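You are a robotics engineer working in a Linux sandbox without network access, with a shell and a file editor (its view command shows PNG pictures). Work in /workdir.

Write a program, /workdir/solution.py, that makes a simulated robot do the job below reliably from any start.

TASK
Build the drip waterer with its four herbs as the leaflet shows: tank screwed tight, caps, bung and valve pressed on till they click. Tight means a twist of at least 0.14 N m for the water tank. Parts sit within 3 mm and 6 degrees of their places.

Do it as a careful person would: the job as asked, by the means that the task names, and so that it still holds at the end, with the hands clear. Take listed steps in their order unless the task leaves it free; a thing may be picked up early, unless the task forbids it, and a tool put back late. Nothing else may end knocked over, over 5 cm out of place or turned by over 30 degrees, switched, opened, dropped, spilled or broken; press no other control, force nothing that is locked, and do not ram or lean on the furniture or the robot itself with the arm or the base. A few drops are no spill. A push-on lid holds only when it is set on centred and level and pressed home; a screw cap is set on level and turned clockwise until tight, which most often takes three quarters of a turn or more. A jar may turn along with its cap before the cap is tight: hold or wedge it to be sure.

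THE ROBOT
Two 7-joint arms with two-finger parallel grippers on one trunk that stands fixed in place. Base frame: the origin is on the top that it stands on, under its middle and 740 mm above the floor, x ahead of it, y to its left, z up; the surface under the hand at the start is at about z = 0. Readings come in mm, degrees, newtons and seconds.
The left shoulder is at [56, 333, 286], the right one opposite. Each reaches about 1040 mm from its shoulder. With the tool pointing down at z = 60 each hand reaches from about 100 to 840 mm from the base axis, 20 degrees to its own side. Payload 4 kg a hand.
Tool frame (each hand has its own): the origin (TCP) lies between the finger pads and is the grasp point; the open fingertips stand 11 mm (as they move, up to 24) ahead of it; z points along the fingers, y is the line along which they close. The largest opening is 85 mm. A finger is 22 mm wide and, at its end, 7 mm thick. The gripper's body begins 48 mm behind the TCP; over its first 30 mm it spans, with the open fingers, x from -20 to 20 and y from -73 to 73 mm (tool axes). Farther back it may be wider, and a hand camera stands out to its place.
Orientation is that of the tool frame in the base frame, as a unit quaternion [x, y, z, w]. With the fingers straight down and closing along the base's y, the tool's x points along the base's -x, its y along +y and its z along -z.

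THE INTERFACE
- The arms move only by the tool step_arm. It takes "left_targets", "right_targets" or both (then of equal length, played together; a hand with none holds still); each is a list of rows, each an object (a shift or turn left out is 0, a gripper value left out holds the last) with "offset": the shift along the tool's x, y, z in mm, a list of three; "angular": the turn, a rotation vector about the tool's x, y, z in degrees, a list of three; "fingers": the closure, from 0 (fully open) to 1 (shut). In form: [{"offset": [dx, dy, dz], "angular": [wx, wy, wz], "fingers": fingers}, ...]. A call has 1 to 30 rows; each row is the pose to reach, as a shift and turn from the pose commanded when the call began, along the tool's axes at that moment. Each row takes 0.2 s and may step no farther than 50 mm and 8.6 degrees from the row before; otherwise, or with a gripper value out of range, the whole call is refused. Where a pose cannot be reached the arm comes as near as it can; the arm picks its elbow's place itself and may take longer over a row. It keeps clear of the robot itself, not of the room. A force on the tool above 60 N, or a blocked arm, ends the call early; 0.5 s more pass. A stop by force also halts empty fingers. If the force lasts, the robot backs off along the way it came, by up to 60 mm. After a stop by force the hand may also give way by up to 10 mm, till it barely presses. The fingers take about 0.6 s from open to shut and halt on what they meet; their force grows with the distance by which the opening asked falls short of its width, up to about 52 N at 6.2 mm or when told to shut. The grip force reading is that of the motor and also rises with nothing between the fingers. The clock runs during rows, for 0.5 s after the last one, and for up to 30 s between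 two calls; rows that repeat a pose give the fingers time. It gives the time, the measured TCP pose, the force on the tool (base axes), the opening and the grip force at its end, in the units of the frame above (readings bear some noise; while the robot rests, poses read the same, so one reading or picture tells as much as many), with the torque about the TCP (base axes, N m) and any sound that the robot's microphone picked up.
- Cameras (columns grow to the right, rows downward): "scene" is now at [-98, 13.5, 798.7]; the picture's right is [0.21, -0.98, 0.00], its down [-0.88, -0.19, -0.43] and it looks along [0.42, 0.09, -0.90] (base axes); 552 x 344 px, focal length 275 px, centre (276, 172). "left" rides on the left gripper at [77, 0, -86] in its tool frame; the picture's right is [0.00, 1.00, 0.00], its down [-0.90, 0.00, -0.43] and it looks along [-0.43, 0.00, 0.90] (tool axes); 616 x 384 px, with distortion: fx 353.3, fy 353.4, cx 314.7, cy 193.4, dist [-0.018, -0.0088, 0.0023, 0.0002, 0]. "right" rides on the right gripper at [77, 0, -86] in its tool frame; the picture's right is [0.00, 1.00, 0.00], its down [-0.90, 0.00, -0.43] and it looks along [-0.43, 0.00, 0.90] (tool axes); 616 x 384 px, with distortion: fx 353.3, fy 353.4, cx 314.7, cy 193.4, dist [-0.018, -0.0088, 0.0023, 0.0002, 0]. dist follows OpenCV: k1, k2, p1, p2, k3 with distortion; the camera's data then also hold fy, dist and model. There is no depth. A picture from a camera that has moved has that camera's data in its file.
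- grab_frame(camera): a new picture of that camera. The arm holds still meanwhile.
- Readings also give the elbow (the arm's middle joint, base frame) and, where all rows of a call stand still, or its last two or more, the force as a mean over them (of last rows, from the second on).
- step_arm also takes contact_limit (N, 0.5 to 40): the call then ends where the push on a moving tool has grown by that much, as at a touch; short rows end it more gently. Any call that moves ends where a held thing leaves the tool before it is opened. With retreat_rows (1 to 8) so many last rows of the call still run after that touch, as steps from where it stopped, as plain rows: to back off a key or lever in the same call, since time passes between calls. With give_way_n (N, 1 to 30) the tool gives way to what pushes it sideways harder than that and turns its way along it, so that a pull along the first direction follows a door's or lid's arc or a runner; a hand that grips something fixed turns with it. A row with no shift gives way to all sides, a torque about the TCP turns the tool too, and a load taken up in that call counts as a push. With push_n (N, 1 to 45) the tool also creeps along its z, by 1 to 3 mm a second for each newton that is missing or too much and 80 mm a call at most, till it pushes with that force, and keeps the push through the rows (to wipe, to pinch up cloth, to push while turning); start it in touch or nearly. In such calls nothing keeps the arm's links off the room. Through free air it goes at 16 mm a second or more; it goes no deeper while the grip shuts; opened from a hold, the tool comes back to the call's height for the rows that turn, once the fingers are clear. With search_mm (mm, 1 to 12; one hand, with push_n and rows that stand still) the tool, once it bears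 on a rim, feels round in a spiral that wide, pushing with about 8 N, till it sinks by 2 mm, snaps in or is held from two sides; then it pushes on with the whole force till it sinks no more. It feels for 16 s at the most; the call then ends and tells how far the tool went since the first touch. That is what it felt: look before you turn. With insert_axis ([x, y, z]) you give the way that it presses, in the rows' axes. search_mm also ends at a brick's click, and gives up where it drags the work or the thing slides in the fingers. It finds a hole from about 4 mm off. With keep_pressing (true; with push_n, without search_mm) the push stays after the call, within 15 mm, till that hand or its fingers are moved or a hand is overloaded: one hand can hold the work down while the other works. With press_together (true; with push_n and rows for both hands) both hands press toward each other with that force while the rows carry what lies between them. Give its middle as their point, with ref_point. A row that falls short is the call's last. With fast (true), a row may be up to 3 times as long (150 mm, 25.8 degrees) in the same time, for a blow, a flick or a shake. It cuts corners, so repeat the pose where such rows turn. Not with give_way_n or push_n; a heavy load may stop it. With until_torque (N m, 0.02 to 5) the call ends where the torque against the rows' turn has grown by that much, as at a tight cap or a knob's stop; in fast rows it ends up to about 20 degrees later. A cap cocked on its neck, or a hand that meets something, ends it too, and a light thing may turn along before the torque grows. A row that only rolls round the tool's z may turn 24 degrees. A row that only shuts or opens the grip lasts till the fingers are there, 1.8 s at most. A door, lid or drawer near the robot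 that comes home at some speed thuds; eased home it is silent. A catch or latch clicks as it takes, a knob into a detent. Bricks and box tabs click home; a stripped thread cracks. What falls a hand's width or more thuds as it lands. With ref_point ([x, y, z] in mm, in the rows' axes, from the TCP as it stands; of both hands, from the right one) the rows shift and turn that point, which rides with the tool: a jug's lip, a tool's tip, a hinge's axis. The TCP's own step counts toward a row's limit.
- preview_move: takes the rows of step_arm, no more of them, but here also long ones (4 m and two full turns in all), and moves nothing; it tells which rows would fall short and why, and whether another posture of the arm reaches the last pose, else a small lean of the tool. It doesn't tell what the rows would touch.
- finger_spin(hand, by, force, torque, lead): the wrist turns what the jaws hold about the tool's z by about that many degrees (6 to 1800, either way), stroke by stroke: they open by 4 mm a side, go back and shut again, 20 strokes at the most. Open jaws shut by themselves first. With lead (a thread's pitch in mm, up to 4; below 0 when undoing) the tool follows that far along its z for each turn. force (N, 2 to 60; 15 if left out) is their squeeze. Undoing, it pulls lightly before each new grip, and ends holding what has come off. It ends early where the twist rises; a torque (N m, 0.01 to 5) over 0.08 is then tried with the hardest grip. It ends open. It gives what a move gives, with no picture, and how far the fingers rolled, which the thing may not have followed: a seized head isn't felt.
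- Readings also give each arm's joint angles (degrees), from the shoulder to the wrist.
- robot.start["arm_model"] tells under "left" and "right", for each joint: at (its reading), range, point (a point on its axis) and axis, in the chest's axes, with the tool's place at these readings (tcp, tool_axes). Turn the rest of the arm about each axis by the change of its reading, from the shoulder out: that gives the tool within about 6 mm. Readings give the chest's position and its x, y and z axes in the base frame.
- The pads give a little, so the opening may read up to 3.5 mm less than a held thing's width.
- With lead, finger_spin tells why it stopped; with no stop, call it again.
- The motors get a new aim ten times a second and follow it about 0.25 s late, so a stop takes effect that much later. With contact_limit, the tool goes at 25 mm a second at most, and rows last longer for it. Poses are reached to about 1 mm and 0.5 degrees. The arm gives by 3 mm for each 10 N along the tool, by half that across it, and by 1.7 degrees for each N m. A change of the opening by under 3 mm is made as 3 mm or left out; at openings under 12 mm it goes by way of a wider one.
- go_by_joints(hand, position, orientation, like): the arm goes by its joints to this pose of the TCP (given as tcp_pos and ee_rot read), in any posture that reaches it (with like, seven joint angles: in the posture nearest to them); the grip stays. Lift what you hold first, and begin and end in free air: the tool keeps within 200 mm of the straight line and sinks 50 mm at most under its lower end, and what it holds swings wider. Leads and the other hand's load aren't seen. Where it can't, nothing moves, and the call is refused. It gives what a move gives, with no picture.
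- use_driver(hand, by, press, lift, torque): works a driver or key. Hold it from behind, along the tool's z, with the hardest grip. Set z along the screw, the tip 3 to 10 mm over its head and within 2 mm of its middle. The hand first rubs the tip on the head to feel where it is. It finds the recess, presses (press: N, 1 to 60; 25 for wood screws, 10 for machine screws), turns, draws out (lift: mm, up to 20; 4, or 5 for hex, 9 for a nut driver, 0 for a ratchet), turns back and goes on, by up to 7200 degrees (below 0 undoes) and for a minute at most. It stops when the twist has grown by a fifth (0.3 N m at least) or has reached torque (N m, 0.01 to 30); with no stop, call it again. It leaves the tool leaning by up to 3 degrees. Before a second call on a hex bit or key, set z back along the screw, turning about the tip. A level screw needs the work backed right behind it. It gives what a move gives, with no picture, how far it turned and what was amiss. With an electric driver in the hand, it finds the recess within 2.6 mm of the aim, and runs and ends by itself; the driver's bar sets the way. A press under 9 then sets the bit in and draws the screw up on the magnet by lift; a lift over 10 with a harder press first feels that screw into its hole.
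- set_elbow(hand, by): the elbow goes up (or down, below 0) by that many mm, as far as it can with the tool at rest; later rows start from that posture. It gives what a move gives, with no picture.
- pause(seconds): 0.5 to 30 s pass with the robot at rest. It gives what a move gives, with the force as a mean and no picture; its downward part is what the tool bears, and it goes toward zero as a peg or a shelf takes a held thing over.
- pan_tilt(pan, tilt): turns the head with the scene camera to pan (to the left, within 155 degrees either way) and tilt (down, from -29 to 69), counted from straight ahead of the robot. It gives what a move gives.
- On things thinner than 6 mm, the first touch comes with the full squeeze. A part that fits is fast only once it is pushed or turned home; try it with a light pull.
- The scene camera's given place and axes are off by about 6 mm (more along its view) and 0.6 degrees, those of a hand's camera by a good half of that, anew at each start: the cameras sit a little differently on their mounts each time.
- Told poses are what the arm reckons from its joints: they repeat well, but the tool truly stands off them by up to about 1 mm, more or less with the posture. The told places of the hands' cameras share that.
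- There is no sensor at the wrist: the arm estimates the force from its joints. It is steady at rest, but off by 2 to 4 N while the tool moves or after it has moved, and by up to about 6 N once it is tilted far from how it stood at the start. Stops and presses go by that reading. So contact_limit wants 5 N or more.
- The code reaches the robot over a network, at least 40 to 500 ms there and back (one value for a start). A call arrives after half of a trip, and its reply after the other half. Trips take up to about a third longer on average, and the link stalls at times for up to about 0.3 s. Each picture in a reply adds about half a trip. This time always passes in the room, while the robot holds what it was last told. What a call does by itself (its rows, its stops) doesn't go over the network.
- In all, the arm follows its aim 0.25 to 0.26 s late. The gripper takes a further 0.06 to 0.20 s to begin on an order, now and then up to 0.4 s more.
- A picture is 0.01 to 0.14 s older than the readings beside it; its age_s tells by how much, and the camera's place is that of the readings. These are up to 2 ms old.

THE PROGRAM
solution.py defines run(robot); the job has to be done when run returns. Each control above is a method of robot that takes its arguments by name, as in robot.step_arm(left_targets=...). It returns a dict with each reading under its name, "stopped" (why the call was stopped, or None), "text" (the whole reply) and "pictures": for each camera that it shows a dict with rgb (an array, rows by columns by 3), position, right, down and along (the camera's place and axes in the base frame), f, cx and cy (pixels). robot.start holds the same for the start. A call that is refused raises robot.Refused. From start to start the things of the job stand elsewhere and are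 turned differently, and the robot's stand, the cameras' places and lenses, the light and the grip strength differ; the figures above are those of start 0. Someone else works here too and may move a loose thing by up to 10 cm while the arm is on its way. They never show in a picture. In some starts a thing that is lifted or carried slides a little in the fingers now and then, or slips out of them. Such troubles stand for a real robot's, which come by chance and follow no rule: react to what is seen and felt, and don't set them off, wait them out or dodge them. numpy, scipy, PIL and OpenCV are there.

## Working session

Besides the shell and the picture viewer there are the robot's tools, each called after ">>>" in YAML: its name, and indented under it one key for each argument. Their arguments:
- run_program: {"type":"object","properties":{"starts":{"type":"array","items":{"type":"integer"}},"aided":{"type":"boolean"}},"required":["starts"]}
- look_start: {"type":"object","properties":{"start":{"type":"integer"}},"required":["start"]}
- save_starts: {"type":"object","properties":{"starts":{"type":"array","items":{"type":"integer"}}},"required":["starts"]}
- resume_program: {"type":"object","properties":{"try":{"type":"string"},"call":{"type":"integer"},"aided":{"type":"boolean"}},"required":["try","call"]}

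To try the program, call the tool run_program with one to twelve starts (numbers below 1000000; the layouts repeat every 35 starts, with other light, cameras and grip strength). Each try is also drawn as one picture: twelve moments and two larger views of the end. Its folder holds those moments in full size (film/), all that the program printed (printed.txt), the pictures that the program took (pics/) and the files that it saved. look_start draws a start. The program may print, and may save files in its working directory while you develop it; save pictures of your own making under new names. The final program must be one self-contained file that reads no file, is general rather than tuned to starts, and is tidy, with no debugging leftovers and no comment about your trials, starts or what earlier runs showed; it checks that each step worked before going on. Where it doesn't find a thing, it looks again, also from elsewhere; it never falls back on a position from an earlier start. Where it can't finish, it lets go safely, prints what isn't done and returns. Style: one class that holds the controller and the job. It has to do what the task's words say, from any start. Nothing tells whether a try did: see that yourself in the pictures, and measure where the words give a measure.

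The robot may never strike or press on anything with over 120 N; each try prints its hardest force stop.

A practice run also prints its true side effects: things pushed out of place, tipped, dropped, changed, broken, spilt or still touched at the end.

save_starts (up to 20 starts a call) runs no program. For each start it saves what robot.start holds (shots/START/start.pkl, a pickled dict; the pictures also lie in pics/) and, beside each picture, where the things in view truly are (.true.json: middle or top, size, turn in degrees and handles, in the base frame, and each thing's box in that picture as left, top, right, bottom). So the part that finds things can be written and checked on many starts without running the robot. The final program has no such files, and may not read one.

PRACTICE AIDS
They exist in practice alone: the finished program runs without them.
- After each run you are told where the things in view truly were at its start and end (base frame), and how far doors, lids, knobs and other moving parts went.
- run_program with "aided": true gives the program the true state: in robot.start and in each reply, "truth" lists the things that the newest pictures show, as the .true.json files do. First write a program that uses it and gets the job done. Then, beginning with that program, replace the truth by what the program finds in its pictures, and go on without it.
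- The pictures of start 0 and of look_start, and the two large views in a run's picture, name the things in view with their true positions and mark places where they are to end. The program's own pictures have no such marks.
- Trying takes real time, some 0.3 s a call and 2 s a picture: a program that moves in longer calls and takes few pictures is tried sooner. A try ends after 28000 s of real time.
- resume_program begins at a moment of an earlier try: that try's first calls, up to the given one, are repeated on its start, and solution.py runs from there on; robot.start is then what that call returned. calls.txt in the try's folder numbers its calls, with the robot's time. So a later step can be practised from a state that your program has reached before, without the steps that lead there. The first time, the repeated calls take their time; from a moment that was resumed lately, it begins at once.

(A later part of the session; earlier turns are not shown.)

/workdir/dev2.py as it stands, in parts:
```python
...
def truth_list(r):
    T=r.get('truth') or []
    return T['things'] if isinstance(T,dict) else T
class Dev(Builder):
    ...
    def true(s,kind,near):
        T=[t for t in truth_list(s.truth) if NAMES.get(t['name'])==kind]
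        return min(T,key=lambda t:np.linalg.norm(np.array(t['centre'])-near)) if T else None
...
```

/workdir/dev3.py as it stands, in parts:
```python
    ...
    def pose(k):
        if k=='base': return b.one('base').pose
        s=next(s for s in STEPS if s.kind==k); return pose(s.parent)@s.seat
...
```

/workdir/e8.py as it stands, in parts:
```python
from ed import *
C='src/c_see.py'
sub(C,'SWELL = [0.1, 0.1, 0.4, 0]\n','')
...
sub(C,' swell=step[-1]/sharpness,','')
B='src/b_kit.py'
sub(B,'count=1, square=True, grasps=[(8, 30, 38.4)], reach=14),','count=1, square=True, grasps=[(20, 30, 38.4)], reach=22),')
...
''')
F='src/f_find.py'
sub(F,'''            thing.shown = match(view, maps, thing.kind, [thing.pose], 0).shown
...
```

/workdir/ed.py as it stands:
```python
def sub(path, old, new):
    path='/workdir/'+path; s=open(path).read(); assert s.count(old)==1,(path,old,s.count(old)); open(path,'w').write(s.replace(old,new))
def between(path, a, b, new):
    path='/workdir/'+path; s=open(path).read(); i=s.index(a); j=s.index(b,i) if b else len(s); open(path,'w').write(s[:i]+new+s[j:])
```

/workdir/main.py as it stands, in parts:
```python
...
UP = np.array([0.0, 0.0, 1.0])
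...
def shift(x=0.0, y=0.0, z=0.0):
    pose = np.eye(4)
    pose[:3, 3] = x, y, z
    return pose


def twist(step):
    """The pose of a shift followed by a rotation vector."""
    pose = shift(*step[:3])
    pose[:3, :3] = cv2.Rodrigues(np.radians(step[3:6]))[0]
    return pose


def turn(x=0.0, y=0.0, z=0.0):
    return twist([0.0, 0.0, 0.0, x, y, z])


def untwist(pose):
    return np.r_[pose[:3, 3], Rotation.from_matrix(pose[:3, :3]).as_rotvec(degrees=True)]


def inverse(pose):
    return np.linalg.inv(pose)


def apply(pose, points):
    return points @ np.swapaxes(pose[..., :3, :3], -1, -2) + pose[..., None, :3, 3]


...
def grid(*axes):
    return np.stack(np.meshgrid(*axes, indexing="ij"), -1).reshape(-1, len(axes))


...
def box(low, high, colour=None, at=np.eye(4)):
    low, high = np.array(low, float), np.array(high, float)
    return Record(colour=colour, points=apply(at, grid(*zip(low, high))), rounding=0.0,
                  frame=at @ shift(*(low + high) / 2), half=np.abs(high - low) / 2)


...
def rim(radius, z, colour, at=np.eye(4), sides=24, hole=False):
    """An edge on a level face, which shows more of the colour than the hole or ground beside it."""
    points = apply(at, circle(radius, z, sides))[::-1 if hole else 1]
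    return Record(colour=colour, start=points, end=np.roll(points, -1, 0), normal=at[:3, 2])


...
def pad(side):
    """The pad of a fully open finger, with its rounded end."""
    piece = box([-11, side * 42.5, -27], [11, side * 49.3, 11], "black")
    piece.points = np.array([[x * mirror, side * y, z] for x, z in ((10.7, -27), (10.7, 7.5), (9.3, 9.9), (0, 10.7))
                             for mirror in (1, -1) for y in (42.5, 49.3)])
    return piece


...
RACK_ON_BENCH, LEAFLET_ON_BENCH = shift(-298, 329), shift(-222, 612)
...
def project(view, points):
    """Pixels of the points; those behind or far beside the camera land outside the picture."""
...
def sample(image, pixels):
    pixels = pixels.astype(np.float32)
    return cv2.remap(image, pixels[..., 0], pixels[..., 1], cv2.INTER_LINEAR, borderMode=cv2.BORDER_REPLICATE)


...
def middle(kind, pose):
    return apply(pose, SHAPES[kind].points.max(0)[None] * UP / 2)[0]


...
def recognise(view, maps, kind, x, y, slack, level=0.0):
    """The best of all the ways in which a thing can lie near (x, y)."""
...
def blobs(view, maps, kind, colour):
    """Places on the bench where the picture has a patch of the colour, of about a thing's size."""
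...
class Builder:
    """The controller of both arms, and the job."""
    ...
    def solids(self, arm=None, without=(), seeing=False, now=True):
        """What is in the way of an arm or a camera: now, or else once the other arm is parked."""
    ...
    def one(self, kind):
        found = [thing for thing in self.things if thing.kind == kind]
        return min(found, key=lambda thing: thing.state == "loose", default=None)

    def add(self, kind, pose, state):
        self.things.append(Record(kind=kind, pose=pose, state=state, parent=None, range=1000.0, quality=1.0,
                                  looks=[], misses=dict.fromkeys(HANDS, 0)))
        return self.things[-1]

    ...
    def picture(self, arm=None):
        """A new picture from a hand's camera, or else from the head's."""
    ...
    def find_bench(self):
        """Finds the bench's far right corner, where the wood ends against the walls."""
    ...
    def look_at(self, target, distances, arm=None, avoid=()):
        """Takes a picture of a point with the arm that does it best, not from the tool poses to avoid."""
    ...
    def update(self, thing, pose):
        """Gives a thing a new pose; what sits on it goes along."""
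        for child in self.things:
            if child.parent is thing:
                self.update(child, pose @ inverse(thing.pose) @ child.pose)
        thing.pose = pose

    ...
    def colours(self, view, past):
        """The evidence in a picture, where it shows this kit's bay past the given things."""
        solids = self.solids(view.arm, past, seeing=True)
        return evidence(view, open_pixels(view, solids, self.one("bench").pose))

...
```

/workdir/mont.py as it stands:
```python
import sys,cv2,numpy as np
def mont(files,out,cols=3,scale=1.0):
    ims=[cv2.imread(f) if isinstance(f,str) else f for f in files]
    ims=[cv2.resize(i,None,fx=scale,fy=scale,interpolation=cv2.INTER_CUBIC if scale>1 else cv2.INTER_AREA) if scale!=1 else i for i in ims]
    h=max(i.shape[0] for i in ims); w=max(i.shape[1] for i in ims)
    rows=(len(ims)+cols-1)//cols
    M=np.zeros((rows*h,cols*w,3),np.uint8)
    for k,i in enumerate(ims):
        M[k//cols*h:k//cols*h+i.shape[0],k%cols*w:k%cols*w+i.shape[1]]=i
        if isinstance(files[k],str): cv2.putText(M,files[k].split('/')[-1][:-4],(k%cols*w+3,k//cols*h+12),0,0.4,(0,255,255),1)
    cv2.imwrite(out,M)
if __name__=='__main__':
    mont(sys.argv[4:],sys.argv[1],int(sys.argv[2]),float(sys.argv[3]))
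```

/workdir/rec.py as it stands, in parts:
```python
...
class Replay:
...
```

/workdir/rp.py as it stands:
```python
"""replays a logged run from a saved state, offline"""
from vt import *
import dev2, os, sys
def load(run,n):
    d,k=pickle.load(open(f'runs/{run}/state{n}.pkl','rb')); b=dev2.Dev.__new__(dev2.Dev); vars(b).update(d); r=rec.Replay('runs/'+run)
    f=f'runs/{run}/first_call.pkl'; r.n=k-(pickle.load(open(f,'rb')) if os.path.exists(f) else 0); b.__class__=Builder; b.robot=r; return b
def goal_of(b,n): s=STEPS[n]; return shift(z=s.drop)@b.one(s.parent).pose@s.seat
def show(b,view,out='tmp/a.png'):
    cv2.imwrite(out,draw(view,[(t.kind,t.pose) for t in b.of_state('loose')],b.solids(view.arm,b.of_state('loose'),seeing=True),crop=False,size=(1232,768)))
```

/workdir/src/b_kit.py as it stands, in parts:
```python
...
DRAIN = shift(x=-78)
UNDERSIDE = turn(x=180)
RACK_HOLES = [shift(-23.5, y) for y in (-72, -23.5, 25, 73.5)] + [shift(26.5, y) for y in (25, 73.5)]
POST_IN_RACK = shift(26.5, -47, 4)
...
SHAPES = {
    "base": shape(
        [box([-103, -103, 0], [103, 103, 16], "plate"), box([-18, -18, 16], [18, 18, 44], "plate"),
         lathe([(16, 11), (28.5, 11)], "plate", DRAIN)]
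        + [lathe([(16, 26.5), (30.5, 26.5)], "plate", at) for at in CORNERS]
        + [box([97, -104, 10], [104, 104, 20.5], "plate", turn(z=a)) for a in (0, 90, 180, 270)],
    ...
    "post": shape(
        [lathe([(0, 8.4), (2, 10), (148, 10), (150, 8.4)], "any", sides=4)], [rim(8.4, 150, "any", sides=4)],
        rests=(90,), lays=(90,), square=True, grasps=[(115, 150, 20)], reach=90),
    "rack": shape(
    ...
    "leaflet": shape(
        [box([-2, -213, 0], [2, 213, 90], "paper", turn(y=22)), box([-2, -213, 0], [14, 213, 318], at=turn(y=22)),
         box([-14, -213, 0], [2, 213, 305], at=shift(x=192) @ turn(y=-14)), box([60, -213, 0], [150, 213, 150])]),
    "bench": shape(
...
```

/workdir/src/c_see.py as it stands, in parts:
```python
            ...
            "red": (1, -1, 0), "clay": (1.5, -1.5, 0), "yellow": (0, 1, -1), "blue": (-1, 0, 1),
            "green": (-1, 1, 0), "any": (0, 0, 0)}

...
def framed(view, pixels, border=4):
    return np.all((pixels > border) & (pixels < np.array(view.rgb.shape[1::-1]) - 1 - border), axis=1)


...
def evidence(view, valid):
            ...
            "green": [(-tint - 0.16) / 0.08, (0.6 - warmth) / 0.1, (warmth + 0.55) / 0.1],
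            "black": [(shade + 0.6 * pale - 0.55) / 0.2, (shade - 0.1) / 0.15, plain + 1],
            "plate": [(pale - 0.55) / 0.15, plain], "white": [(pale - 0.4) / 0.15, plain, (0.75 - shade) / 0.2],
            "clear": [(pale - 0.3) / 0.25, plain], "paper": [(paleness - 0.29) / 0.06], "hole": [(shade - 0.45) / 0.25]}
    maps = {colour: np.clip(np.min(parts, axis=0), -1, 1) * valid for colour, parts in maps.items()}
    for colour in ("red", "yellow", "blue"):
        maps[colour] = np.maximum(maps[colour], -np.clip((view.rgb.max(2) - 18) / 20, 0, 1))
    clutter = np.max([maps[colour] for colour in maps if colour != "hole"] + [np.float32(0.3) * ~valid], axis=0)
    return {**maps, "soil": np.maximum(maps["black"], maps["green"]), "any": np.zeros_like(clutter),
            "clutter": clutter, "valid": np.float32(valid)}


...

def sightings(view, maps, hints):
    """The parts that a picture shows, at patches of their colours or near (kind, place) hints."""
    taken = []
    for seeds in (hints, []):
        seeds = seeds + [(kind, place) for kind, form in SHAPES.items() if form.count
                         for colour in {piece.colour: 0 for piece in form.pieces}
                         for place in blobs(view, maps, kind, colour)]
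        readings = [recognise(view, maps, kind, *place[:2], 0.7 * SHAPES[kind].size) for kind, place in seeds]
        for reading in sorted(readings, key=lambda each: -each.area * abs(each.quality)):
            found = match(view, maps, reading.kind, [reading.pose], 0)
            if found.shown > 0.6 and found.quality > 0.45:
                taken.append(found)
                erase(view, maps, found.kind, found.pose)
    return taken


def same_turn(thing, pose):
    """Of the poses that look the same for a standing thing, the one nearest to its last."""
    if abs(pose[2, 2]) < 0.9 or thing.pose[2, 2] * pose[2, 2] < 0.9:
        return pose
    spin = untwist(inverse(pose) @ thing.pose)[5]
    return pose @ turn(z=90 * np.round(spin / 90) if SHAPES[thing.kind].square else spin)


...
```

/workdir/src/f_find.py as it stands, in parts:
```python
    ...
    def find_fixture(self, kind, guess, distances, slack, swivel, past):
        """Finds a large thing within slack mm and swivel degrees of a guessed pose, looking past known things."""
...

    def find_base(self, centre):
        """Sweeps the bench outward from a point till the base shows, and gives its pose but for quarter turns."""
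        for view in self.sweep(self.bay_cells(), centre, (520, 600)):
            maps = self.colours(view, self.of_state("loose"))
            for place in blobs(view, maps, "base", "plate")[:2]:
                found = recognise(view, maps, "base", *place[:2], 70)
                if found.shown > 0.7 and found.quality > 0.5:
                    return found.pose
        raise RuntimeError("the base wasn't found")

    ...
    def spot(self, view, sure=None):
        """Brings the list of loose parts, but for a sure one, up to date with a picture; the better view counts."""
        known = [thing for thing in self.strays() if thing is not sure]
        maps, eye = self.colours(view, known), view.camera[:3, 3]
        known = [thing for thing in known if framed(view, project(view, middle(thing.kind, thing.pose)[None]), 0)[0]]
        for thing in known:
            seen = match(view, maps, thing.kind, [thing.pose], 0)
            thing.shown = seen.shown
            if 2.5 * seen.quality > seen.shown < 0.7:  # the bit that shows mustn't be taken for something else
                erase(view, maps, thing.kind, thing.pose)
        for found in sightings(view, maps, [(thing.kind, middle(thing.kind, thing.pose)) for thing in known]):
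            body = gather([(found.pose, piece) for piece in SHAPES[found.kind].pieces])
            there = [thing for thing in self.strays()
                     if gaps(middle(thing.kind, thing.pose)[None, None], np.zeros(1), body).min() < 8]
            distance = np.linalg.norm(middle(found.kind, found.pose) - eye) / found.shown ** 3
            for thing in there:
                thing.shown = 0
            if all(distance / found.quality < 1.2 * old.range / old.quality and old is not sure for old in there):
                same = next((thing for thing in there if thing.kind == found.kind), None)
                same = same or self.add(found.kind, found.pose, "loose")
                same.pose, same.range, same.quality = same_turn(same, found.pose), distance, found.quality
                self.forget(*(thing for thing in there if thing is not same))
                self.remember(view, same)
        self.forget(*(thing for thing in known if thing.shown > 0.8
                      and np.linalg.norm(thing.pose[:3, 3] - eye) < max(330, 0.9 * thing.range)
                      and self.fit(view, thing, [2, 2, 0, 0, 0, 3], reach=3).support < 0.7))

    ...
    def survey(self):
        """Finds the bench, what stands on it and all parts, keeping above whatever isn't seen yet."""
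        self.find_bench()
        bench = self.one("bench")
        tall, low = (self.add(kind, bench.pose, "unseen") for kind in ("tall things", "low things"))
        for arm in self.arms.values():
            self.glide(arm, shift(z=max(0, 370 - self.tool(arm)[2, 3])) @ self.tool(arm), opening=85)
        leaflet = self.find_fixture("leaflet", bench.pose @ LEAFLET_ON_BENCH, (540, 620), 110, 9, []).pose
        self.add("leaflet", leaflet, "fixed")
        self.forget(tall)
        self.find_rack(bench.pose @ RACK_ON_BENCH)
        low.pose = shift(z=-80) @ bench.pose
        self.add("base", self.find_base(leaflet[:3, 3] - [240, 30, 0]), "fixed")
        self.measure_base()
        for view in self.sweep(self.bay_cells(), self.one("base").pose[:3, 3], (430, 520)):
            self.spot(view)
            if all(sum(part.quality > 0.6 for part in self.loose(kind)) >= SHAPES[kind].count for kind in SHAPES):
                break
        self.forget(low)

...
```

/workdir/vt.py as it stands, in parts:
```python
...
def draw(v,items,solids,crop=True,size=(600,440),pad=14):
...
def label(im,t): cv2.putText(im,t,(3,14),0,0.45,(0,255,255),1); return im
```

View /workdir/tmp/a.png

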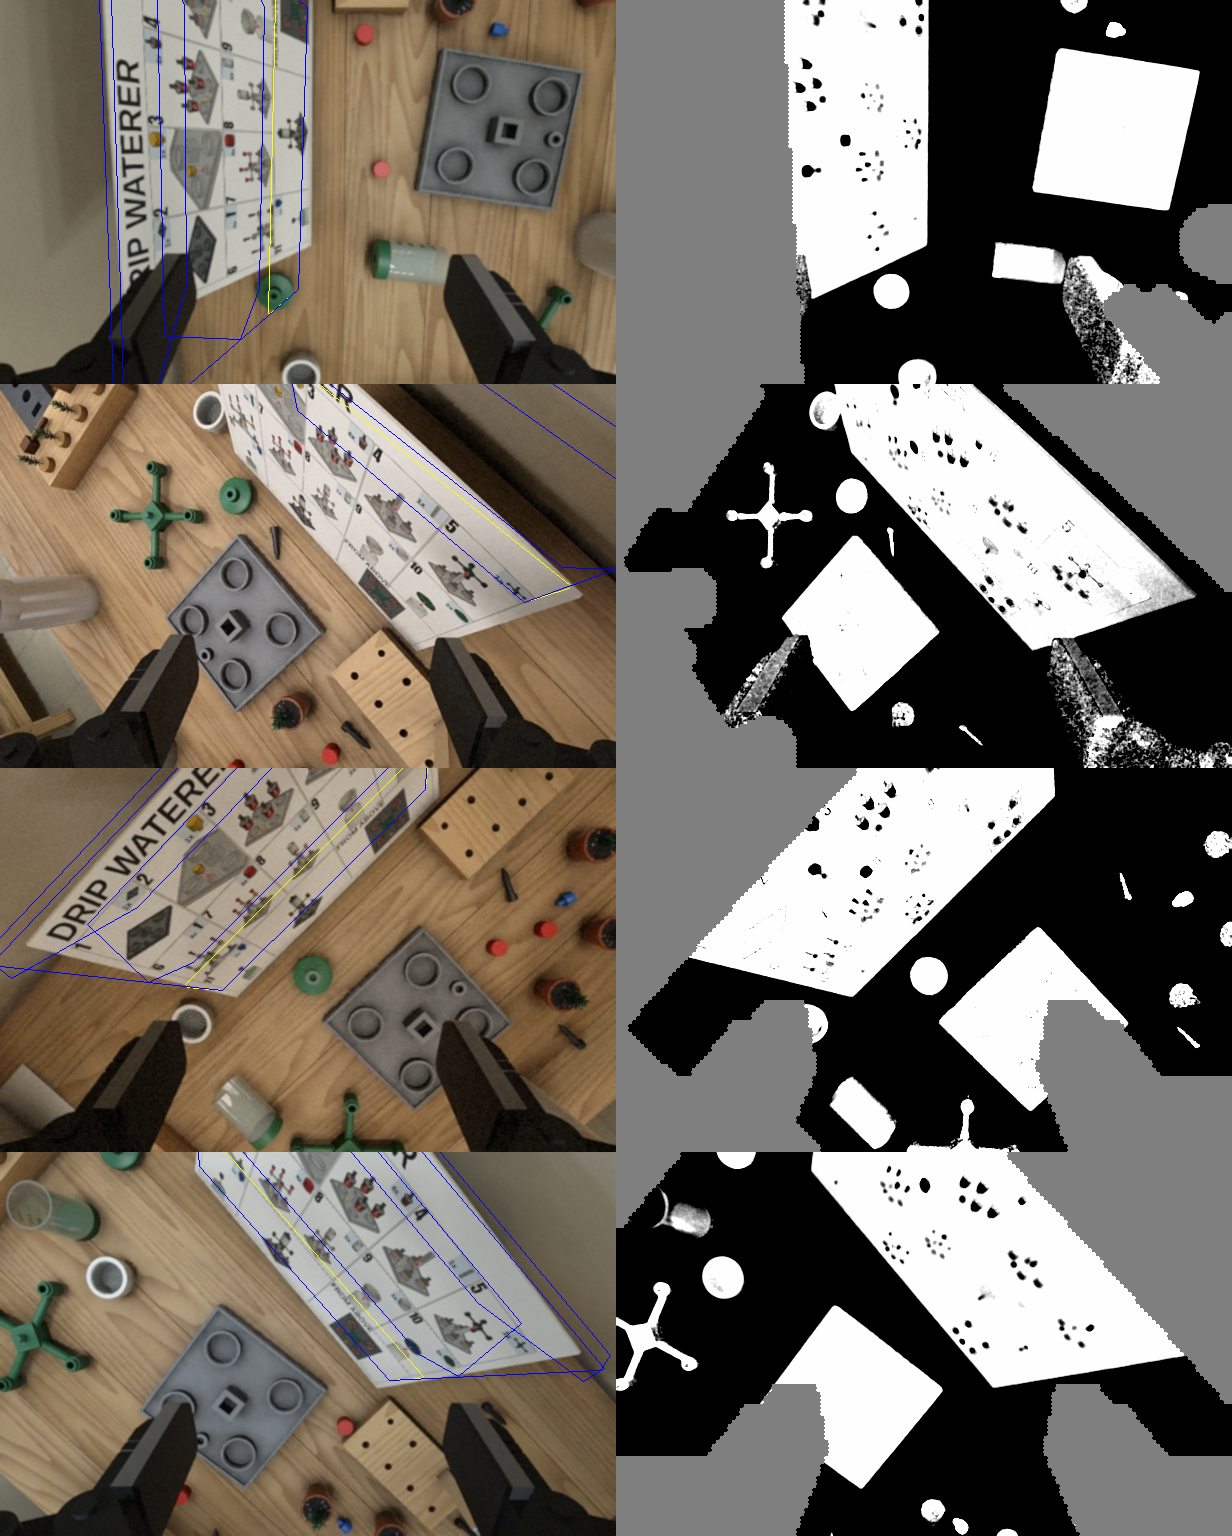

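```bash
cd /workdir; cat t76.py; cat vt.py | head -50; python3 - <<'E'
import json,glob,numpy as np
for s in (0,1,2):
    T=json.load(open(glob.glob(f'/workdir/shots/{s}/pics/*scene.true.json')[0])); T=T['things'] if isinstance(T,dict) else T
    print([t for t in T if 'leaflet' in t['name']], [t['name'] for t in T])
E
ls runs | wc -l; ls runs/*/log.pkl | wc -l
```

```text
"""recognition of rests on logged survey pictures"""
from rp import *
import collections
def views(run,n=0,upto=None):
    b=load(run,n); r=b.robot; end=upto or r.n; b.readings.update(r.start)
    for k,(name,a,rep) in enumerate(r.L[:end]):
        if isinstance(rep,str): continue
        if name!='grab_frame': b.readings.update(rep)
        elif a['camera']!='scene':
            r.n=k; v=b.picture(b.arms[a['camera']]); v.n=k+1; yield b,v,dev2.truth_list(rep)
if __name__=='__main__':
    C=collections.Counter(); bad=[]
    for run in sys.argv[1:]:
        for b,v,T in views(run):
            maps=b.colours(v,b.strays())
            for f in sightings(v,maps,[]):
                if f.kind in('herb','lid','strainer'):
                    c=middle(f.kind,f.pose); near=[t for t in T if np.linalg.norm(np.array(t['centre'])-c)<30 and dev2.NAMES.get(t['name'])==f.kind]; tilt=round(angle(f.pose[:3,2],UP))
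                    C[f.kind,tilt,bool(near)]+=1
                    if tilt or not near: bad.append(label(draw(v,[(f.kind,f.pose)],b.solids(v.arm,b.strays(),seeing=True),size=(200,170)),f'{run[9:]} {v.n} {tilt} {f.quality:.2f} {f.shown:.1f}'))
    print(sorted(C.items()))
    if bad: mont(bad[:30],'tmp/a.png',6)
from main import *
import main, pickle, lib0
from mont import mont
np.set_printoptions(precision=2,suppress=True,linewidth=200)
def mkview(p,mount=np.eye(4),gain=None):
    cam=np.eye(4); cam[:3,:3]=Rotation.from_matrix(np.c_[p['right'],p['down'],p['along']]).as_matrix(); cam[:3,3]=p['position']
    rgb=cv2.GaussianBlur(p['rgb'].astype(np.float32),(0,0),0.6)
    return Record(camera=cam@mount,told=cam,rgb=rgb,logs=np.log(rgb+8),focal=np.array([p['f'],p.get('fy',p['f'])]),centre=np.array([p['cx'],p['cy']]),distortion=np.array(p.get('dist',np.zeros(5)),float))
def handsolids(v,w): 
    tool=v.told@inverse(CAMERA); return gather([(tool,f) for f in fingers(w)])
def draw(v,items,solids,crop=True,size=(600,440),pad=14):
    U=[];N=[]
    for kind,pose in items:
        P,n,c=outline(v,kind,pose,solids)
        if len(P): U.append(project(v,apply(pose,P))); N.append(n)
    if not U: U=[np.array([[0,0],[615,383.]])]; N=[np.zeros((2,2))]
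    U=np.vstack(U); N=np.vstack(N); H,W=v.rgb.shape[:2]
    lo=np.clip(U.min(0)-pad,0,[W-16,H-14]).astype(int); hi=np.clip(U.max(0)+pad,lo+10,[W,H]).astype(int)
    if not crop: lo=np.array([0,0]); hi=np.array([W,H])
    sc=min(size[0]/(hi-lo)[0],size[1]/(hi-lo)[1])
    im=cv2.resize(np.ascontiguousarray(v.rgb[lo[1]:hi[1],lo[0]:hi[0],::-1]),None,fx=sc,fy=sc,interpolation=cv2.INTER_CUBIC); im=(255*(im.clip(0,255)/255.)**0.65).astype('uint8')
    for u,n in zip(U,N):
        a=(u-lo+0.5)*sc-0.5; cv2.line(im,tuple(a.round().astype(int).tolist()),tuple((a+n*(3 if crop else 0)).round().astype(int).tolist()),(255,255,0),1)
    return im
import rec
def fits(d):
    st,L=rec.read(d); out=[]
    with open(d+'/fits.pkl','rb') as f:
        while True:
            try: r=pickle.load(f)
            except EOFError: return out
            r.view=mkview(L[r.n-1][2]['pictures'][r.hand]); r.view.camera=r.camera; r.run=d; out.append(r)
def label(im,t): cv2.putText(im,t,(3,14),0,0.45,(0,255,255),1); return im
[] ['waterer base', 'square post', 'pipe cross', 'potted herb', 'dripper', 'potted herb', 'dripper', 'potted herb', 'dripper', 'potted herb', 'dripper', 'tank strainer', 'tank lid', 'dripper cap', 'dripper cap', 'dripper cap']
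[] ['waterer base', 'square post', 'pipe cross', 'potted herb', 'dripper', 'potted herb', 'dripper', 'potted herb', 'dripper', 'potted herb', 'dripper', 'tank strainer', 'tank lid', 'dripper cap', 'dripper cap', 'dripper cap']
[] ['waterer base', 'square post', 'pipe cross', 'potted herb', 'dripper', 'potted herb', 'dripper', 'potted herb', 'dripper', 'potted herb', 'dripper', 'tank strainer', 'tank lid', 'dripper cap', 'dripper cap', 'dripper cap']
97
80
```

```bash
cd /workdir; cat > t80.py <<'E'
"""collects leaflet views"""
from rp import *
import glob
out={}
for path in sorted(glob.glob('runs/0*/log.pkl')):
    run=path.split('/')[1]
    if os.path.exists(f'runs/{run}/first_call.pkl') or not os.path.exists(f'runs/{run}/state0.pkl') or run<'025': continue
    try: d,k=pickle.load(open(f'runs/{run}/state0.pkl','rb'))
    except Exception as e: print(run,e); continue
    L=[];tr=None;post=None
    with open(path,'rb') as f:
        st=pickle.load(f)
        for _ in range(k):
            L.append(pickle.load(f))
    class R: start=st
    b=Builder(R); 
    for t in d['things']:
        if t.kind=='bench': b.add('bench',t.pose,'fixed')
        if t.kind=='leaflet': old=t.pose
        if t.kind=='rack': rack=t.pose
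    V=[]; guess=b.one('bench').pose@LEAFLET_ON_BENCH
    for name,a,rep in L:
        if isinstance(rep,str): continue
        for t in dev2.truth_list(rep):
            if 'leaflet' in t['name']: tr=t
        if name!='grab_frame': b.readings.update(rep)
        elif a['camera']!='scene':
            R.grab_frame=lambda camera:rep; v=b.picture(b.arms[a['camera']]); px=project(v,guess[None,:3,3])[0]
            if abs(px[0]-315)<25 and abs(px[1]-193)<80 and len(V)<3 and np.linalg.norm(v.camera[:3,3]-guess[:3,3])>500:
                v.paper=b.colours(v,[])['paper'].astype(np.float16); v.solids=b.solids(v.arm,[],seeing=True); v.arm=None; del v.logs; v.rgb=v.rgb.astype(np.uint8); V.append(v)
    out[run]=dict(V=V,bench=b.one('bench').pose,old=old,true=tr,rack=rack)
    print(run,len(V),'old',untwist(inverse(guess)@old)[[0,1,5]].round(),tr and (np.round(np.array(tr['centre'][:2])-guess[:2,3]),tr['yaw'],tr['size']))
pickle.dump(out,open('tmp/leaf.pkl','wb'))
E
OMP_NUM_THREADS=1 python3 t80.py
```

```text
031_start1 2 old [ 5.  4. -4.] None
031_start12 3 old [-14.  21.  -3.] None
031_start14 1 old [15. 14. -1.] None
031_start19 3 old [32. -7. -1.] None
031_start5 1 old [  9. -29.   3.] None
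035_start10 3 old [  9. -14.  -2.] (array([ 91., -19.]), -92.0, [420.0, 193.0, 265.0])
035_start13 1 old [ -5. -18.  -3.] (array([ 78., -25.]), -91.0, [420.0, 193.0, 265.0])
035_start15 2 old [ 22. -54.  -2.] (array([103., -58.]), -92.0, [420.0, 193.0, 265.0])
035_start18 1 old [  9. -29.   2.] (array([ 90., -22.]), -90.0, [420.0, 193.0, 265.0])
035_start21 2 old [39. 11.  0.] (array([121.,   4.]), -90.0, [420.0, 193.0, 265.0])
035_start22 2 old [-0. 38. -3.] (array([78., 35.]), -95.0, [420.0, 193.0, 265.0])
035_start37 3 old [ 14. -22.  -0.] (array([ 95., -22.]), -90.0, [420.0, 193.0, 265.0])
035_start41 1 old [ 13. -25.  -0.] (array([ 85., -32.]), -90.0, [420.0, 193.0, 265.0])
035_start44 3 old [ 13. -45.  -2.] (array([ 72., 728.]), -90.0, [420.0, 193.0, 265.0])
```

```bash
cd /workdir; cat > t80.py <<'E'
"""collects leaflet views"""
from rp import *
import glob
out={}
for path in sorted(glob.glob('runs/0*/log.pkl')):
    run=path.split('/')[1]
    if os.path.exists(f'runs/{run}/first_call.pkl'): continue
    L=[];tr=None
    with open(path,'rb') as f:
        st=pickle.load(f)
        try:
            for _ in range(130): L.append(pickle.load(f))
        except EOFError: pass
    if [l[0] for l in L[:4]]!=['pan_tilt','grab_frame','pan_tilt','grab_frame']: continue
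    R=rec.Replay.__new__(rec.Replay); R.start=st; R.L=L; R.n=0
    b=Builder(R); b.find_bench()
    V=[]; guess=b.one('bench').pose@LEAFLET_ON_BENCH
    for k,(name,a,rep) in enumerate(L):
        if isinstance(rep,str): continue
        for t in dev2.truth_list(rep):
            if 'waterer leaflet' in t['name']: tr=t
        if name!='grab_frame': b.readings.update(rep)
        elif a['camera']!='scene':
            R.n=k; v=b.picture(b.arms[a['camera']]); px=project(v,guess[None,:3,3])[0]
            if abs(px[0]-315)<25 and abs(px[1]-193)<80 and len(V)<3 and np.linalg.norm(v.camera[:3,3]-guess[:3,3])>500:
                v.paper=b.colours(v,[])['paper'].astype(np.float16); v.solids=b.solids(v.arm,[],seeing=True); v.arm=None; del v.logs; v.rgb=v.rgb.astype(np.uint8); V.append(v)
    if V: out[run]=dict(V=V,bench=b.one('bench').pose,true=tr)
print(len(out),sum(bool(o['true']) for o in out.values()),sum(len(o['V']) for o in out.values()))
pickle.dump(out,open('tmp/leaf.pkl','wb'))
E
OMP_NUM_THREADS=1 python3 t80.py
cat > t81.py <<'E'
from rp import *
import time
D=pickle.load(open('tmp/leaf.pkl','rb'))
FOOT=np.c_[np.zeros(28),np.linspace(-200,200,28),np.zeros(28)]
def scores(view,paper,poses,gap):
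    sides=grid([0],[-210,210],np.arange(10,150,15.))
    edge=np.vstack([FOOT,sides]); out=np.vstack([np.tile(-UP,(28,1)),np.sign(sides)*[0,1,0]])
    lean=turn(y=22)
    inner=apply(lean,edge-gap*out); outer=np.vstack([FOOT-[gap,0,0],apply(lean,sides+gap*out[28:])])
    a,b=(sample(paper,project(view,apply(poses,p).reshape(-1,3)).reshape(len(poses),-1,2)) for p in (inner,outer))
    return np.minimum(a,-b).mean(1)
ims=[]
for run,o in D.items():
    guess=o['bench']@LEAFLET_ON_BENCH; line=''
    for V in [[v] for v in o['V']]+[o['V']]:
        pose=guess; t0=time.time()
        for gap,swivel in ((12,2),(3,0.5)):
            poses=pose@np.array([shift(x,y)@turn(z=a) for x,y,a in grid(*np.outer([gap,gap,swivel],np.arange(-9,10)))])
            s=sum(scores(v,np.pad(np.float32(v.paper)[1:-1,1:-1],1),poses,gap) for v in V); pose=poses[np.argmax(s)]
        t=o['true']; 
        if t: T=shift(*t['centre'][:2])@turn(z=t['yaw']+90)@shift(-82); e=untwist(inverse(T)@pose)[[0,1,5]].round().astype(int)
        else: e=untwist(inverse(guess)@pose)[[0,1,5]].round().astype(int)
        line+=f' {e} {s.max()/len(V):.2f}'
    print(run,'T' if t else '-',line)
print(time.time()-t0)
E
OMP_NUM_THREADS=1 python3 t81.py
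```

```text
57 43 105
017_start0 -  [  9 -60   0] 0.43 [  9 -60   0] 0.49 [  9 -60   0] 0.48
017_start2 -  [ -9 -18   0] 0.47 [ -9 -27   0] 0.14 [ -9 -18   0] 0.23
017_start5 -  [ -3 -24   0] 0.39 [ -3 -24   0] 0.39
018_start0 -  [  9 -60   0] 0.49 [  9 -57   0] 0.44 [  9 -60   0] 0.46
018_start2 -  [ -9 -18   0] 0.44 [ -9 -27   0] 0.17 [ -9 -18   0] 0.24
018_start5 -  [ -3 -24   0] 0.44 [ -3 -24   0] 0.44
021_start0 -  [  9 -60   0] 0.42 [  9 -57   0] 0.37 [  9 -57   0] 0.42
021_start2 -  [ -9 -18   0] 0.46 [ -6 -33   0] 0.17 [-15 -24   0] 0.30 [ -9 -18   0] -0.08
031_start1 -  [-9 -6 -3] 0.48 [-10  -9  -3] 0.40 [-9 -6 -3] 0.44
031_start12 -  [-18  21  -4] 0.49 [-21  22  -4] 0.49 [-24  21  -3] 0.58 [-21  22  -4] 0.20
031_start14 -  [ 0 18 -2] 0.49 [ 0 18 -2] 0.49
031_start19 -  [ 15 -15   0] 0.37 [ 18 -18   0] 0.53 [ 21 -18   0] 0.54 [ 18 -18   0] 0.44
031_start5 -  [ -6 -24   0] 0.34 [ -6 -24   0] 0.34
031_start8 -  [ 3 30 -2] 0.50 [-1 27 -3] 0.49 [ 0 21 -2] 0.69 [ 0 24 -3] 0.03
032_start40 T  [-14   5   0] 0.59 [-14   5   0] 0.59
032_start45 T  [-12  -5   0] 0.42 [-12   1   0] 0.41 [-12  -5   0] 0.30
032_start47 T  [-14   1   0] 0.40 [-14   1   0] 0.40
032_start48 T  [-12  -1   0] 0.49 [-12  -3   1] 0.53 [-12  -1   0] 0.52 [-12  -1   0] 0.52
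032_start53 T  [-13   0   0] 0.47 [-13   0   0] 0.47
032_start55 T  [-14  -2   0] 0.52 [-14  -2   0] 0.52
032_start58 T  [-15  -3   0] 0.49 [-15  -3   0] 0.60 [-12   0   0] 0.63 [-15   0   0] 0.17
032_start60 T  [-12 -12   0] 0.27 [-12 -12   0] 0.27
032_start62 T  [-13  -1   0] 0.47 [-13  -1   0] 0.59 [-13   5   0] 0.48 [-13  -1   0] 0.49
032_start8 T  [-12   2   1] 0.46 [-16   2   0] 0.54 [-12   2   1] -0.07
033_start1 T  [-14  -2   0] 0.45 [-13  -5   0] 0.51 [-14  -5   0] 0.46
033_start12 T  [-11  -1   0] 0.42 [-11  -1   0] 0.42
033_start14 T  [-17   0   1] 0.46 [-17   0   1] 0.46
033_start19 T  [-12  -2   0] 0.41 [-12  -2   0] 0.57 [-12  -2   0] 0.49
033_start5 T  [-15  -1   0] 0.45 [-15  -1   0] 0.45
033_start8 T  [-12   2   1] 0.49 [-16   2   0] 0.51 [-12   2   1] -0.06
034_start12 T  [-11  -1   0] 0.48 [-11  -1   0] 0.48
034_start19 T  [-15  -2   0] 0.33 [-15  -2   0] 0.33
034_start36 T  [-18  -5   0] 0.31 [-18  -8   0] 0.29 [-18  -5   0] 0.30
034_start37 T  [-16 -11   0] 0.39 [-13  -2   0] 0.34 [-16   1   0] 0.65 [-16  -2   0] 0.31
034_start38 T  [-12  -2   0] 0.69 [-12   4   0] 0.55 [-12   1   0] 0.58
034_start39 T  [-18  -4   0] 0.58 [-18  -4   0] 0.58
034_start41 T  [-12  -1   0] 0.53 [-12  -1   0] 0.53
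034_start42 T  [-12  -9   0] 0.51 [-12  -9   0] 0.51
034_start44 T  [-17  -8   0] 0.28 [-14  -1   0] 0.57 [-14   1  -1] 0.56 [-14  -2   0] 0.47
034_start5 T  [-12  -1   0] 0.36 [-12  -1   0] 0.36
035_start10 T  [-9 -5  0] 0.50 [-12   4   0] 0.41 [-15   4   0] 0.71 [-12   4   0] -0.12
035_start13 T  [-14   0   0] 0.46 [-14   0   0] 0.46
035_start15 T  [-15  -5   0] 0.44 [-12   1   0] 0.59 [-12   1   0] 0.28
035_start18 T  [-14   1   0] 0.39 [-14   1   0] 0.39
035_start20 T  [-15  -7   0] 0.51 [-15  -7   0] 0.51
035_start21 T  [-15  -1   0] 0.58 [-15   2   0] 0.73 [-15  -1   0] 0.54
035_start22 T  [-14   5   0] 0.46 [-12  -1   0] 0.32 [-15   8   0] 0.25
035_start37 T  [-13  -2   0] 0.44 [-13  -2   0] 0.30 [-16   1   0] 0.69 [-16  -2   0] 0.21
035_start41 T  [-12  -1   0] 0.55 [-12  -1   0] 0.55
035_start44 T  [-17  -5   0] 0.31 [-14  -1   0] 0.55 [-14   1  -1] 0.69 [-14  -2   0] 0.49
036_start0 T  [-14  -6   0] 0.47 [-14  -6   0] 0.37 [-11   0   0] 0.68 [-11   0   0] 0.15
036_start15 T  [-15  -8   0] 0.44 [-12   1   0] 0.40 [-12   1   0] 0.23
036_start18 T  [-14  -2   0] 0.46 [-14  -2   0] 0.46
036_start2 T  [-30   6  -2] 0.43 [-30  -3  -2] 0.32 [-33  -3  -1] 0.40 [-30   6  -2] 0.06
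037_start15 T  [-14  -8   0] 0.49 [-11   1   0] 0.55 [-14   1   0] 0.18
037_start18 T  [-14  -2   0] 0.48 [-14  -2   0] 0.48
037_start2 T  [-12   4   0] 0.47 [ -9 -11   0] 0.11 [-15  -5   0] 0.40 [-12   7   0] -0.03
0.39493775367736816
```

```bash
cd /workdir; cat > p1.py <<'E'
from ed import *
sub('src/b_kit.py','''        [box([-2, -213, 0], [2, 213, 90], "paper", turn(y=22)), box([-2, -213, 0], [14, 213, 318], at=turn(y=22)),
         box([-14, -213, 0], [2, 213, 305], at=shift(x=192) @ turn(y=-14)), box([60, -213, 0], [150, 213, 150])]),''',
'''        [box([-2, -213, 0], [14, 213, 318], at=LEANING), box([60, -213, 0], [150, 213, 150]),
         box([-14, -213, 0], [2, 213, 305], at=shift(x=192) @ turn(y=-14))]),''')
sub('src/b_kit.py','UNDERSIDE = turn(x=180)\n','UNDERSIDE, LEANING = turn(x=180), turn(y=22)\n')
sub('src/b_kit.py','''(150, 8.4)], "any", sides=4)], [rim(8.4, 150, "any", sides=4)],
        rests=(90,), lays=(90,), square=True, grasps=[(115, 150, 20)], reach=90),''','''(150, 8.4)], "metal", sides=4)], [rim(8.4, 150, "any", sides=4)],
        count=1, rests=(90,), lays=(90,), square=True, grasps=[(115, 150, 20), (55, 95, 20)], reach=90),''')
sub('src/c_see.py','"green": (-1, 1, 0), "any": (0, 0, 0)}','"green": (-1, 1, 0), "metal": (0, 0, 0), "any": (0, 0, 0)}')
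sub('src/c_see.py','''"any": np.zeros_like(clutter),''','''"metal": maps["white"],''')
sub('src/c_see.py','''def sightings(view, maps, hints):
    """The parts that a picture shows, at patches of their colours or near (kind, place) hints."""''','''def sightings(view, maps, kinds, hints):
    """The parts of these kinds that a picture shows, at patches of their colours or near (kind, place) hints."""''')
sub('src/c_see.py','''[(kind, place) for kind, form in SHAPES.items() if form.count
                         for colour in {piece.colour: 0 for piece in form.pieces}''','''[(kind, place) for kind in kinds for colour in {piece.colour: 0 for piece in SHAPES[kind].pieces}''')
sub('src/c_see.py','''def same_turn(''','''def leaflet_edges(view, paper, poses, gap):
    """For each pose, the share of the leaflet's foot and sides that has paper on the inside only."""
    foot, sides = grid([0], np.linspace(-200, 200, 28), [0]), grid([0], [-210, 210], np.arange(10, 150, 15))
    out = gap * np.sign(sides) * [0, 1, 0]
    inner = apply(LEANING, np.vstack([foot + gap * UP, sides - out]))
    outer = np.vstack([foot - [gap, 0, 0], apply(LEANING, sides + out)])
    pixels = [project(view, apply(poses, points).reshape(-1, 3)) for points in (inner, outer)]
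    inside, outside = (sample(paper, each.reshape(len(poses), -1, 2)) for each in pixels)
    return (np.maximum(np.minimum(inside, -outside), 0) * framed(view, pixels[1]).reshape(inside.shape)).mean(1)


def same_turn(''')
sub('src/f_find.py','''    def find_base(''','''    def find_leaflet(self, pose):
        """Finds the leaflet near a guessed pose, from a picture of each of its ends."""
        views = (self.look_at(end, (540, 620)) for end in apply(pose, grid([0], [-140, 140], [0])))
        looks = [(view, self.colours(view, [])["paper"]) for view in views if view]
        for pitch, swivel in ((12, 2), (2.5, 0.5)):
            steps = grid(*np.outer([pitch, pitch, swivel], range(-9, 10)))
            poses = pose @ np.array([twist([x, y, 0, 0, 0, by]) for x, y, by in steps])
            scores = sum(leaflet_edges(*look, poses, gap) for look in looks for gap in (pitch, 2 * pitch))
            pose = poses[np.argmax(scores)]
        if np.max(scores) < 0.4:
            raise RuntimeError("the leaflet wasn't found")
        return pose

    def find_base(''')
sub('src/f_find.py','''self.find_fixture("leaflet", bench.pose @ LEAFLET_ON_BENCH, (540, 620), 110, 9, []).pose''','''self.find_leaflet(bench.pose @ LEAFLET_ON_BENCH)''')
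sub('src/f_find.py','''        for found in sightings(view, maps, [(''','''        placed = [thing.kind for thing in self.things if thing.parent]
        kinds = [kind for kind, form in SHAPES.items() if form.count > placed.count(kind)]
        for found in sightings(view, maps, kinds, [(''')
E
python3 p1.py; python3 build.py; cat > t81.py <<'E'
from rp import *
D=pickle.load(open('tmp/leaf.pkl','rb'))
for run,o in D.items():
    if not o['true']: continue
    b=Builder.__new__(Builder); V=iter(o['V'][:2]); b.look_at=lambda *a: next(V,None); b.colours=lambda v,p:{'paper':np.float32(v.paper)}
    pose=b.find_leaflet(o['bench']@LEAFLET_ON_BENCH); t=o['true']
    T=shift(*t['centre'][:2])@turn(z=t['yaw']+90)@shift(-96); print(untwist(inverse(T)@pose)[[0,1,5]].round().astype(int),end='')
E
OMP_NUM_THREADS=1 python3 t81.py; cat dev3.py
```

```text
[0 4 0][3 0 0][ 1 -1  0][3 0 0][ 1 -2  0][ 0 -3  0][ 0 -2  0][ 0 -7  0][1 0 0][1 4 1][-1 -5  0][ 1 -1  0][0 1 1][ 0 -1  0][ 0 -1  0][1 4 1][ 1 -1  0][ 0 -1  1][-4 -5  0][-2 -2  0][ 2 -1  0][-3 -4  0][ 2 -4  0][ 2 -9  0][-1 -1  0][ 0 -1  0][ 5 -4  0][1 0 0][ 2 -1  0][1 1 0][-2 -8  0][-1  1  0][0 0 0][-2 -2  0][ 2 -4  0][-1 -3  0][ 1 -6  0][ 2 -1  0][ 1 -2  0][-14   7  -2][3 0 0][ 1 -2  0][4 5 0]"""deliberate drops, and the way back into the hand"""
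import dev2
from dev2 import *
def goal_for(b,kind):
    st=next(s for s in STEPS if s.kind==kind)
    def pose(k):
        if k=='base': return b.one('base').pose
        s=next(s for s in STEPS if s.kind==k); return pose(s.parent)@s.seat
    return shift(z=st.drop)@pose(kind)
def drop(b,rng,h):
    arm=b.held.arm; ax=b.tool(arm)[:3,:3]; a=rng.uniform(0,6.28); d=np.array([np.cos(a),np.sin(a),0])
    b.glide(arm,shift(z=h)@b.tool(arm)); f=1-(b.held.width-7)/85; o=1-min(85,b.held.width+6)/85; w=rng.normal(0,2.5,3)
    b.robot.step_arm(**{arm.hand+'_targets':[{'offset':list(12*(k+1)*d@ax),'angular':list(w*(k+1)),'fingers':max(0,o)} for k in range(3)]})
    b.set_fingers(arm,max(0,b.held.width-9))
def run(robot,kinds):
    dev2.FF=open('fits.pkl','wb'); out=sys.stdout; sys.stdout=open('log.txt','w',buffering=1); b=Dev.__new__(Dev); b.__init__(Rec(robot)); res=[]
    rng=np.random.default_rng(int(abs(robot.start['left_tcp_pos'][0])*10))
    try:
        b.survey()
        for kind in kinds:
            print('== 0',kind,b.robot.n); goal=goal_for(b,kind); ok='?'
            try:
                b.fetch(kind,goal)
                try: drop(b,rng,rng.uniform(0,70))
                except RuntimeError as e: print(e)
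                old=b.loose(kind); b.find_dropped(); n=b.robot.n; lies=b.drops[-1]
                for t in old: t.kind0=t.kind; t.misses=dict.fromkeys(HANDS,99)
                print('  found',[(middle(t.kind,t.pose),round(angle(t.pose[:3,2],UP))) for t in b.loose(kind) if not any(t is o for o in old)])
                if len(b.loose(kind))>len(old):
                    new=[t for t in b.loose(kind) if not any(t is o for o in old)]
                    b.loose=lambda k:[t for t in Builder.loose(b,k) if not any(t is o for o in old)]
                    try: b.fetch(kind,goal)
                    finally: del b.loose
                    b.put_down(goal); ok='ok'
                else: ok='unseen'; b.look_at(b.true(kind,np.zeros(3))['centre'],(240,300)) if b.true(kind,np.zeros(3)) else 0
                for t in old: t.misses=dict.fromkeys(HANDS,0)
            except (RuntimeError,KeyError) as e: ok=str(e); lies=getattr(b,'drops',[None])[-1]
            res.append((lies,ok,b.robot.n))
        b.finish(); b.command('pan_tilt',pan=0,tilt=-29); [b.robot.grab_frame(camera=c) for c in ('scene','left','right')]
    except Exception as e:
        traceback.print_exc(file=sys.stdout); res.append(repr(e)[:200])
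    sys.stdout=out; print(res)
```

```bash
cd /workdir; cat > t82.py <<'E'
from rp import *
def allviews(run,cond):
    with open(f'runs/{run}/log.pkl','rb') as f:
        st=pickle.load(f); L=[pickle.load(f) for _ in range(4)]
        R=rec.Replay.__new__(rec.Replay); R.start=st; R.L=L; R.n=0; b=Builder(R); b.find_bench(); n=4
        while True:
            try: name,a,rep=pickle.load(f)
            except EOFError: return
            n+=1
            if isinstance(rep,str): continue
            if name!='grab_frame': b.readings.update(rep)
            elif a['camera']!='scene' and (n<60 or cond(dev2.truth_list(rep))):
                R.L=[(name,a,rep)]; R.n=0; v=b.picture(b.arms[a['camera']]); v.n=n
                if cond(dev2.truth_list(rep)): yield b,v,dev2.truth_list(rep)
if __name__=='__main__':
    ims=[]
    for run in ('036_start0','036_start2','036_start15','036_start18'):
        for k,(b,v,T) in enumerate(allviews(run,lambda T:any('square post' in t['name'] and t['tilt']>60 for t in T))):
            if k>4: break
            t=[t for t in T if 'square post' in t['name']][0]; maps=b.colours(v,[]); c=np.array(t['centre'])
            px=project(v,c[None])[0]
            f=recognise(v,maps,'post',*c[:2],30); print(run,v.n,c,middle('post',f.pose),round(f.quality,2),round(f.shown,2),{k:round(float(sample(maps[k],px[None,None])[0,0]),1) for k in ('white','plate','clear')},len([p for p in blobs(v,maps,'post','metal') if np.linalg.norm(p-c)<50]))
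            if k<3: ims.append(label(draw(v,[('post',f.pose)],b.solids(v.arm,[],seeing=True),size=(300,220),pad=30),f'{run} {v.n}'))
    mont(ims,'tmp/a.png',4)
E
OMP_NUM_THREADS=1 python3 t82.py
```

```text
036_start0 988 [ 554. -186.   10.] [ 551. -183.   10.] 0.81 1.0 {'white': 1.0, 'plate': 1.0, 'clear': 1.0} 1
036_start0 991 [ 554. -186.   10.] [ 550.9 -186.    10. ] 0.79 1.0 {'white': 1.0, 'plate': 1.0, 'clear': 1.0} 1
036_start2 203 [ 581. -282.   10.] [ 581. -282.   10.] 0.71 1.0 {'white': 1.0, 'plate': 1.0, 'clear': 1.0} 1
036_start2 205 [ 581. -282.   10.] [ 577.9 -282.    10. ] 0.74 1.0 {'white': 1.0, 'plate': 1.0, 'clear': 1.0} 1
036_start2 216 [ 581. -282.   10.] [2277.1  399.    10. ] 0.0 0.0 {'white': 0.0, 'plate': 0.0, 'clear': 0.0} 0
036_start15 244 [449. -73.  36.] [452.1 -63.8  10. ] 0.89 1.0 {'white': 1.0, 'plate': 1.0, 'clear': 1.0} 1
036_start15 246 [449. -73.  36.] [452.1 -76.1  10. ] 0.91 1.0 {'white': 1.0, 'plate': 1.0, 'clear': 1.0} 1
036_start15 258 [449. -73.  36.] [917.3 128.9  10. ] 0.0 0.0 {'white': 0.0, 'plate': -0.0, 'clear': 0.0} 0
036_start18 368 [ 559. -676.   10.] [ 562.  -679.1   10. ] 0.6 0.74 {'white': 1.0, 'plate': 1.0, 'clear': 1.0} 1
036_start18 371 [ 559. -676.   10.] [ 559. -676.   10.] 0.81 1.0 {'white': 1.0, 'plate': 1.0, 'clear': 1.0} 1
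036_start18 381 [ 559. -676.   10.] [ 631.2 -643.9   10. ] 0.0 0.0 {'white': 0.0, 'plate': -0.0, 'clear': 0.0} 0
```

View /workdir/tmp/a.png

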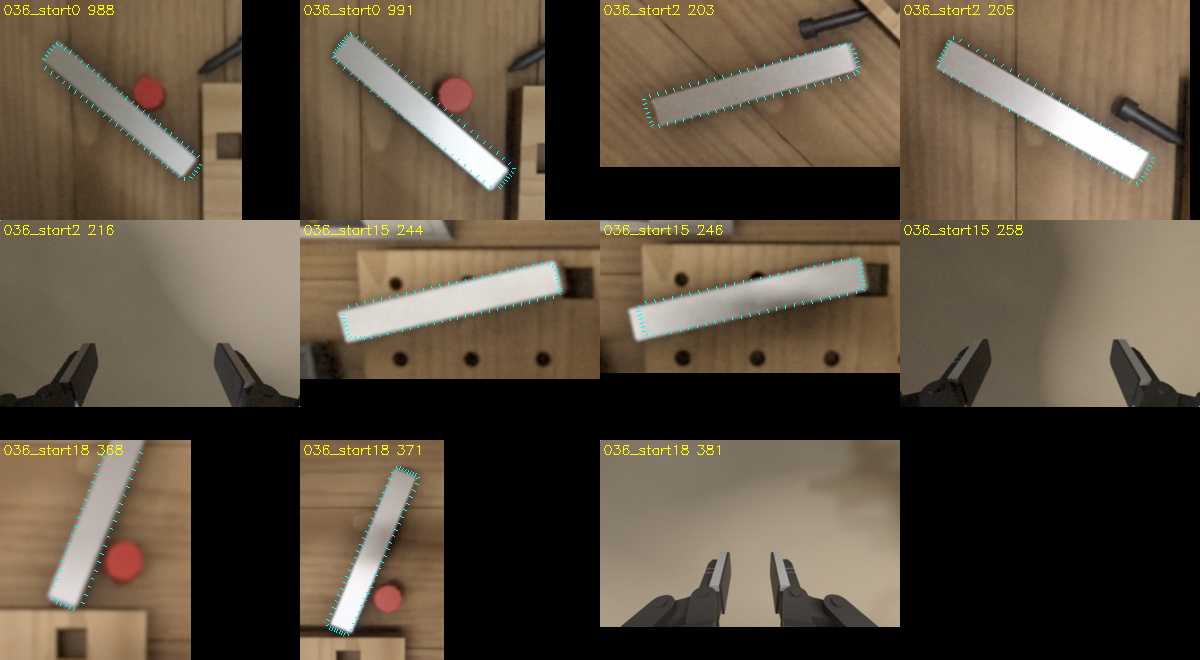

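```bash
cd /workdir; printf "import sys; sys.path.insert(0,'/workdir')\nfrom dev2 import run\n" > solution.py
```

```text
(no output)
```

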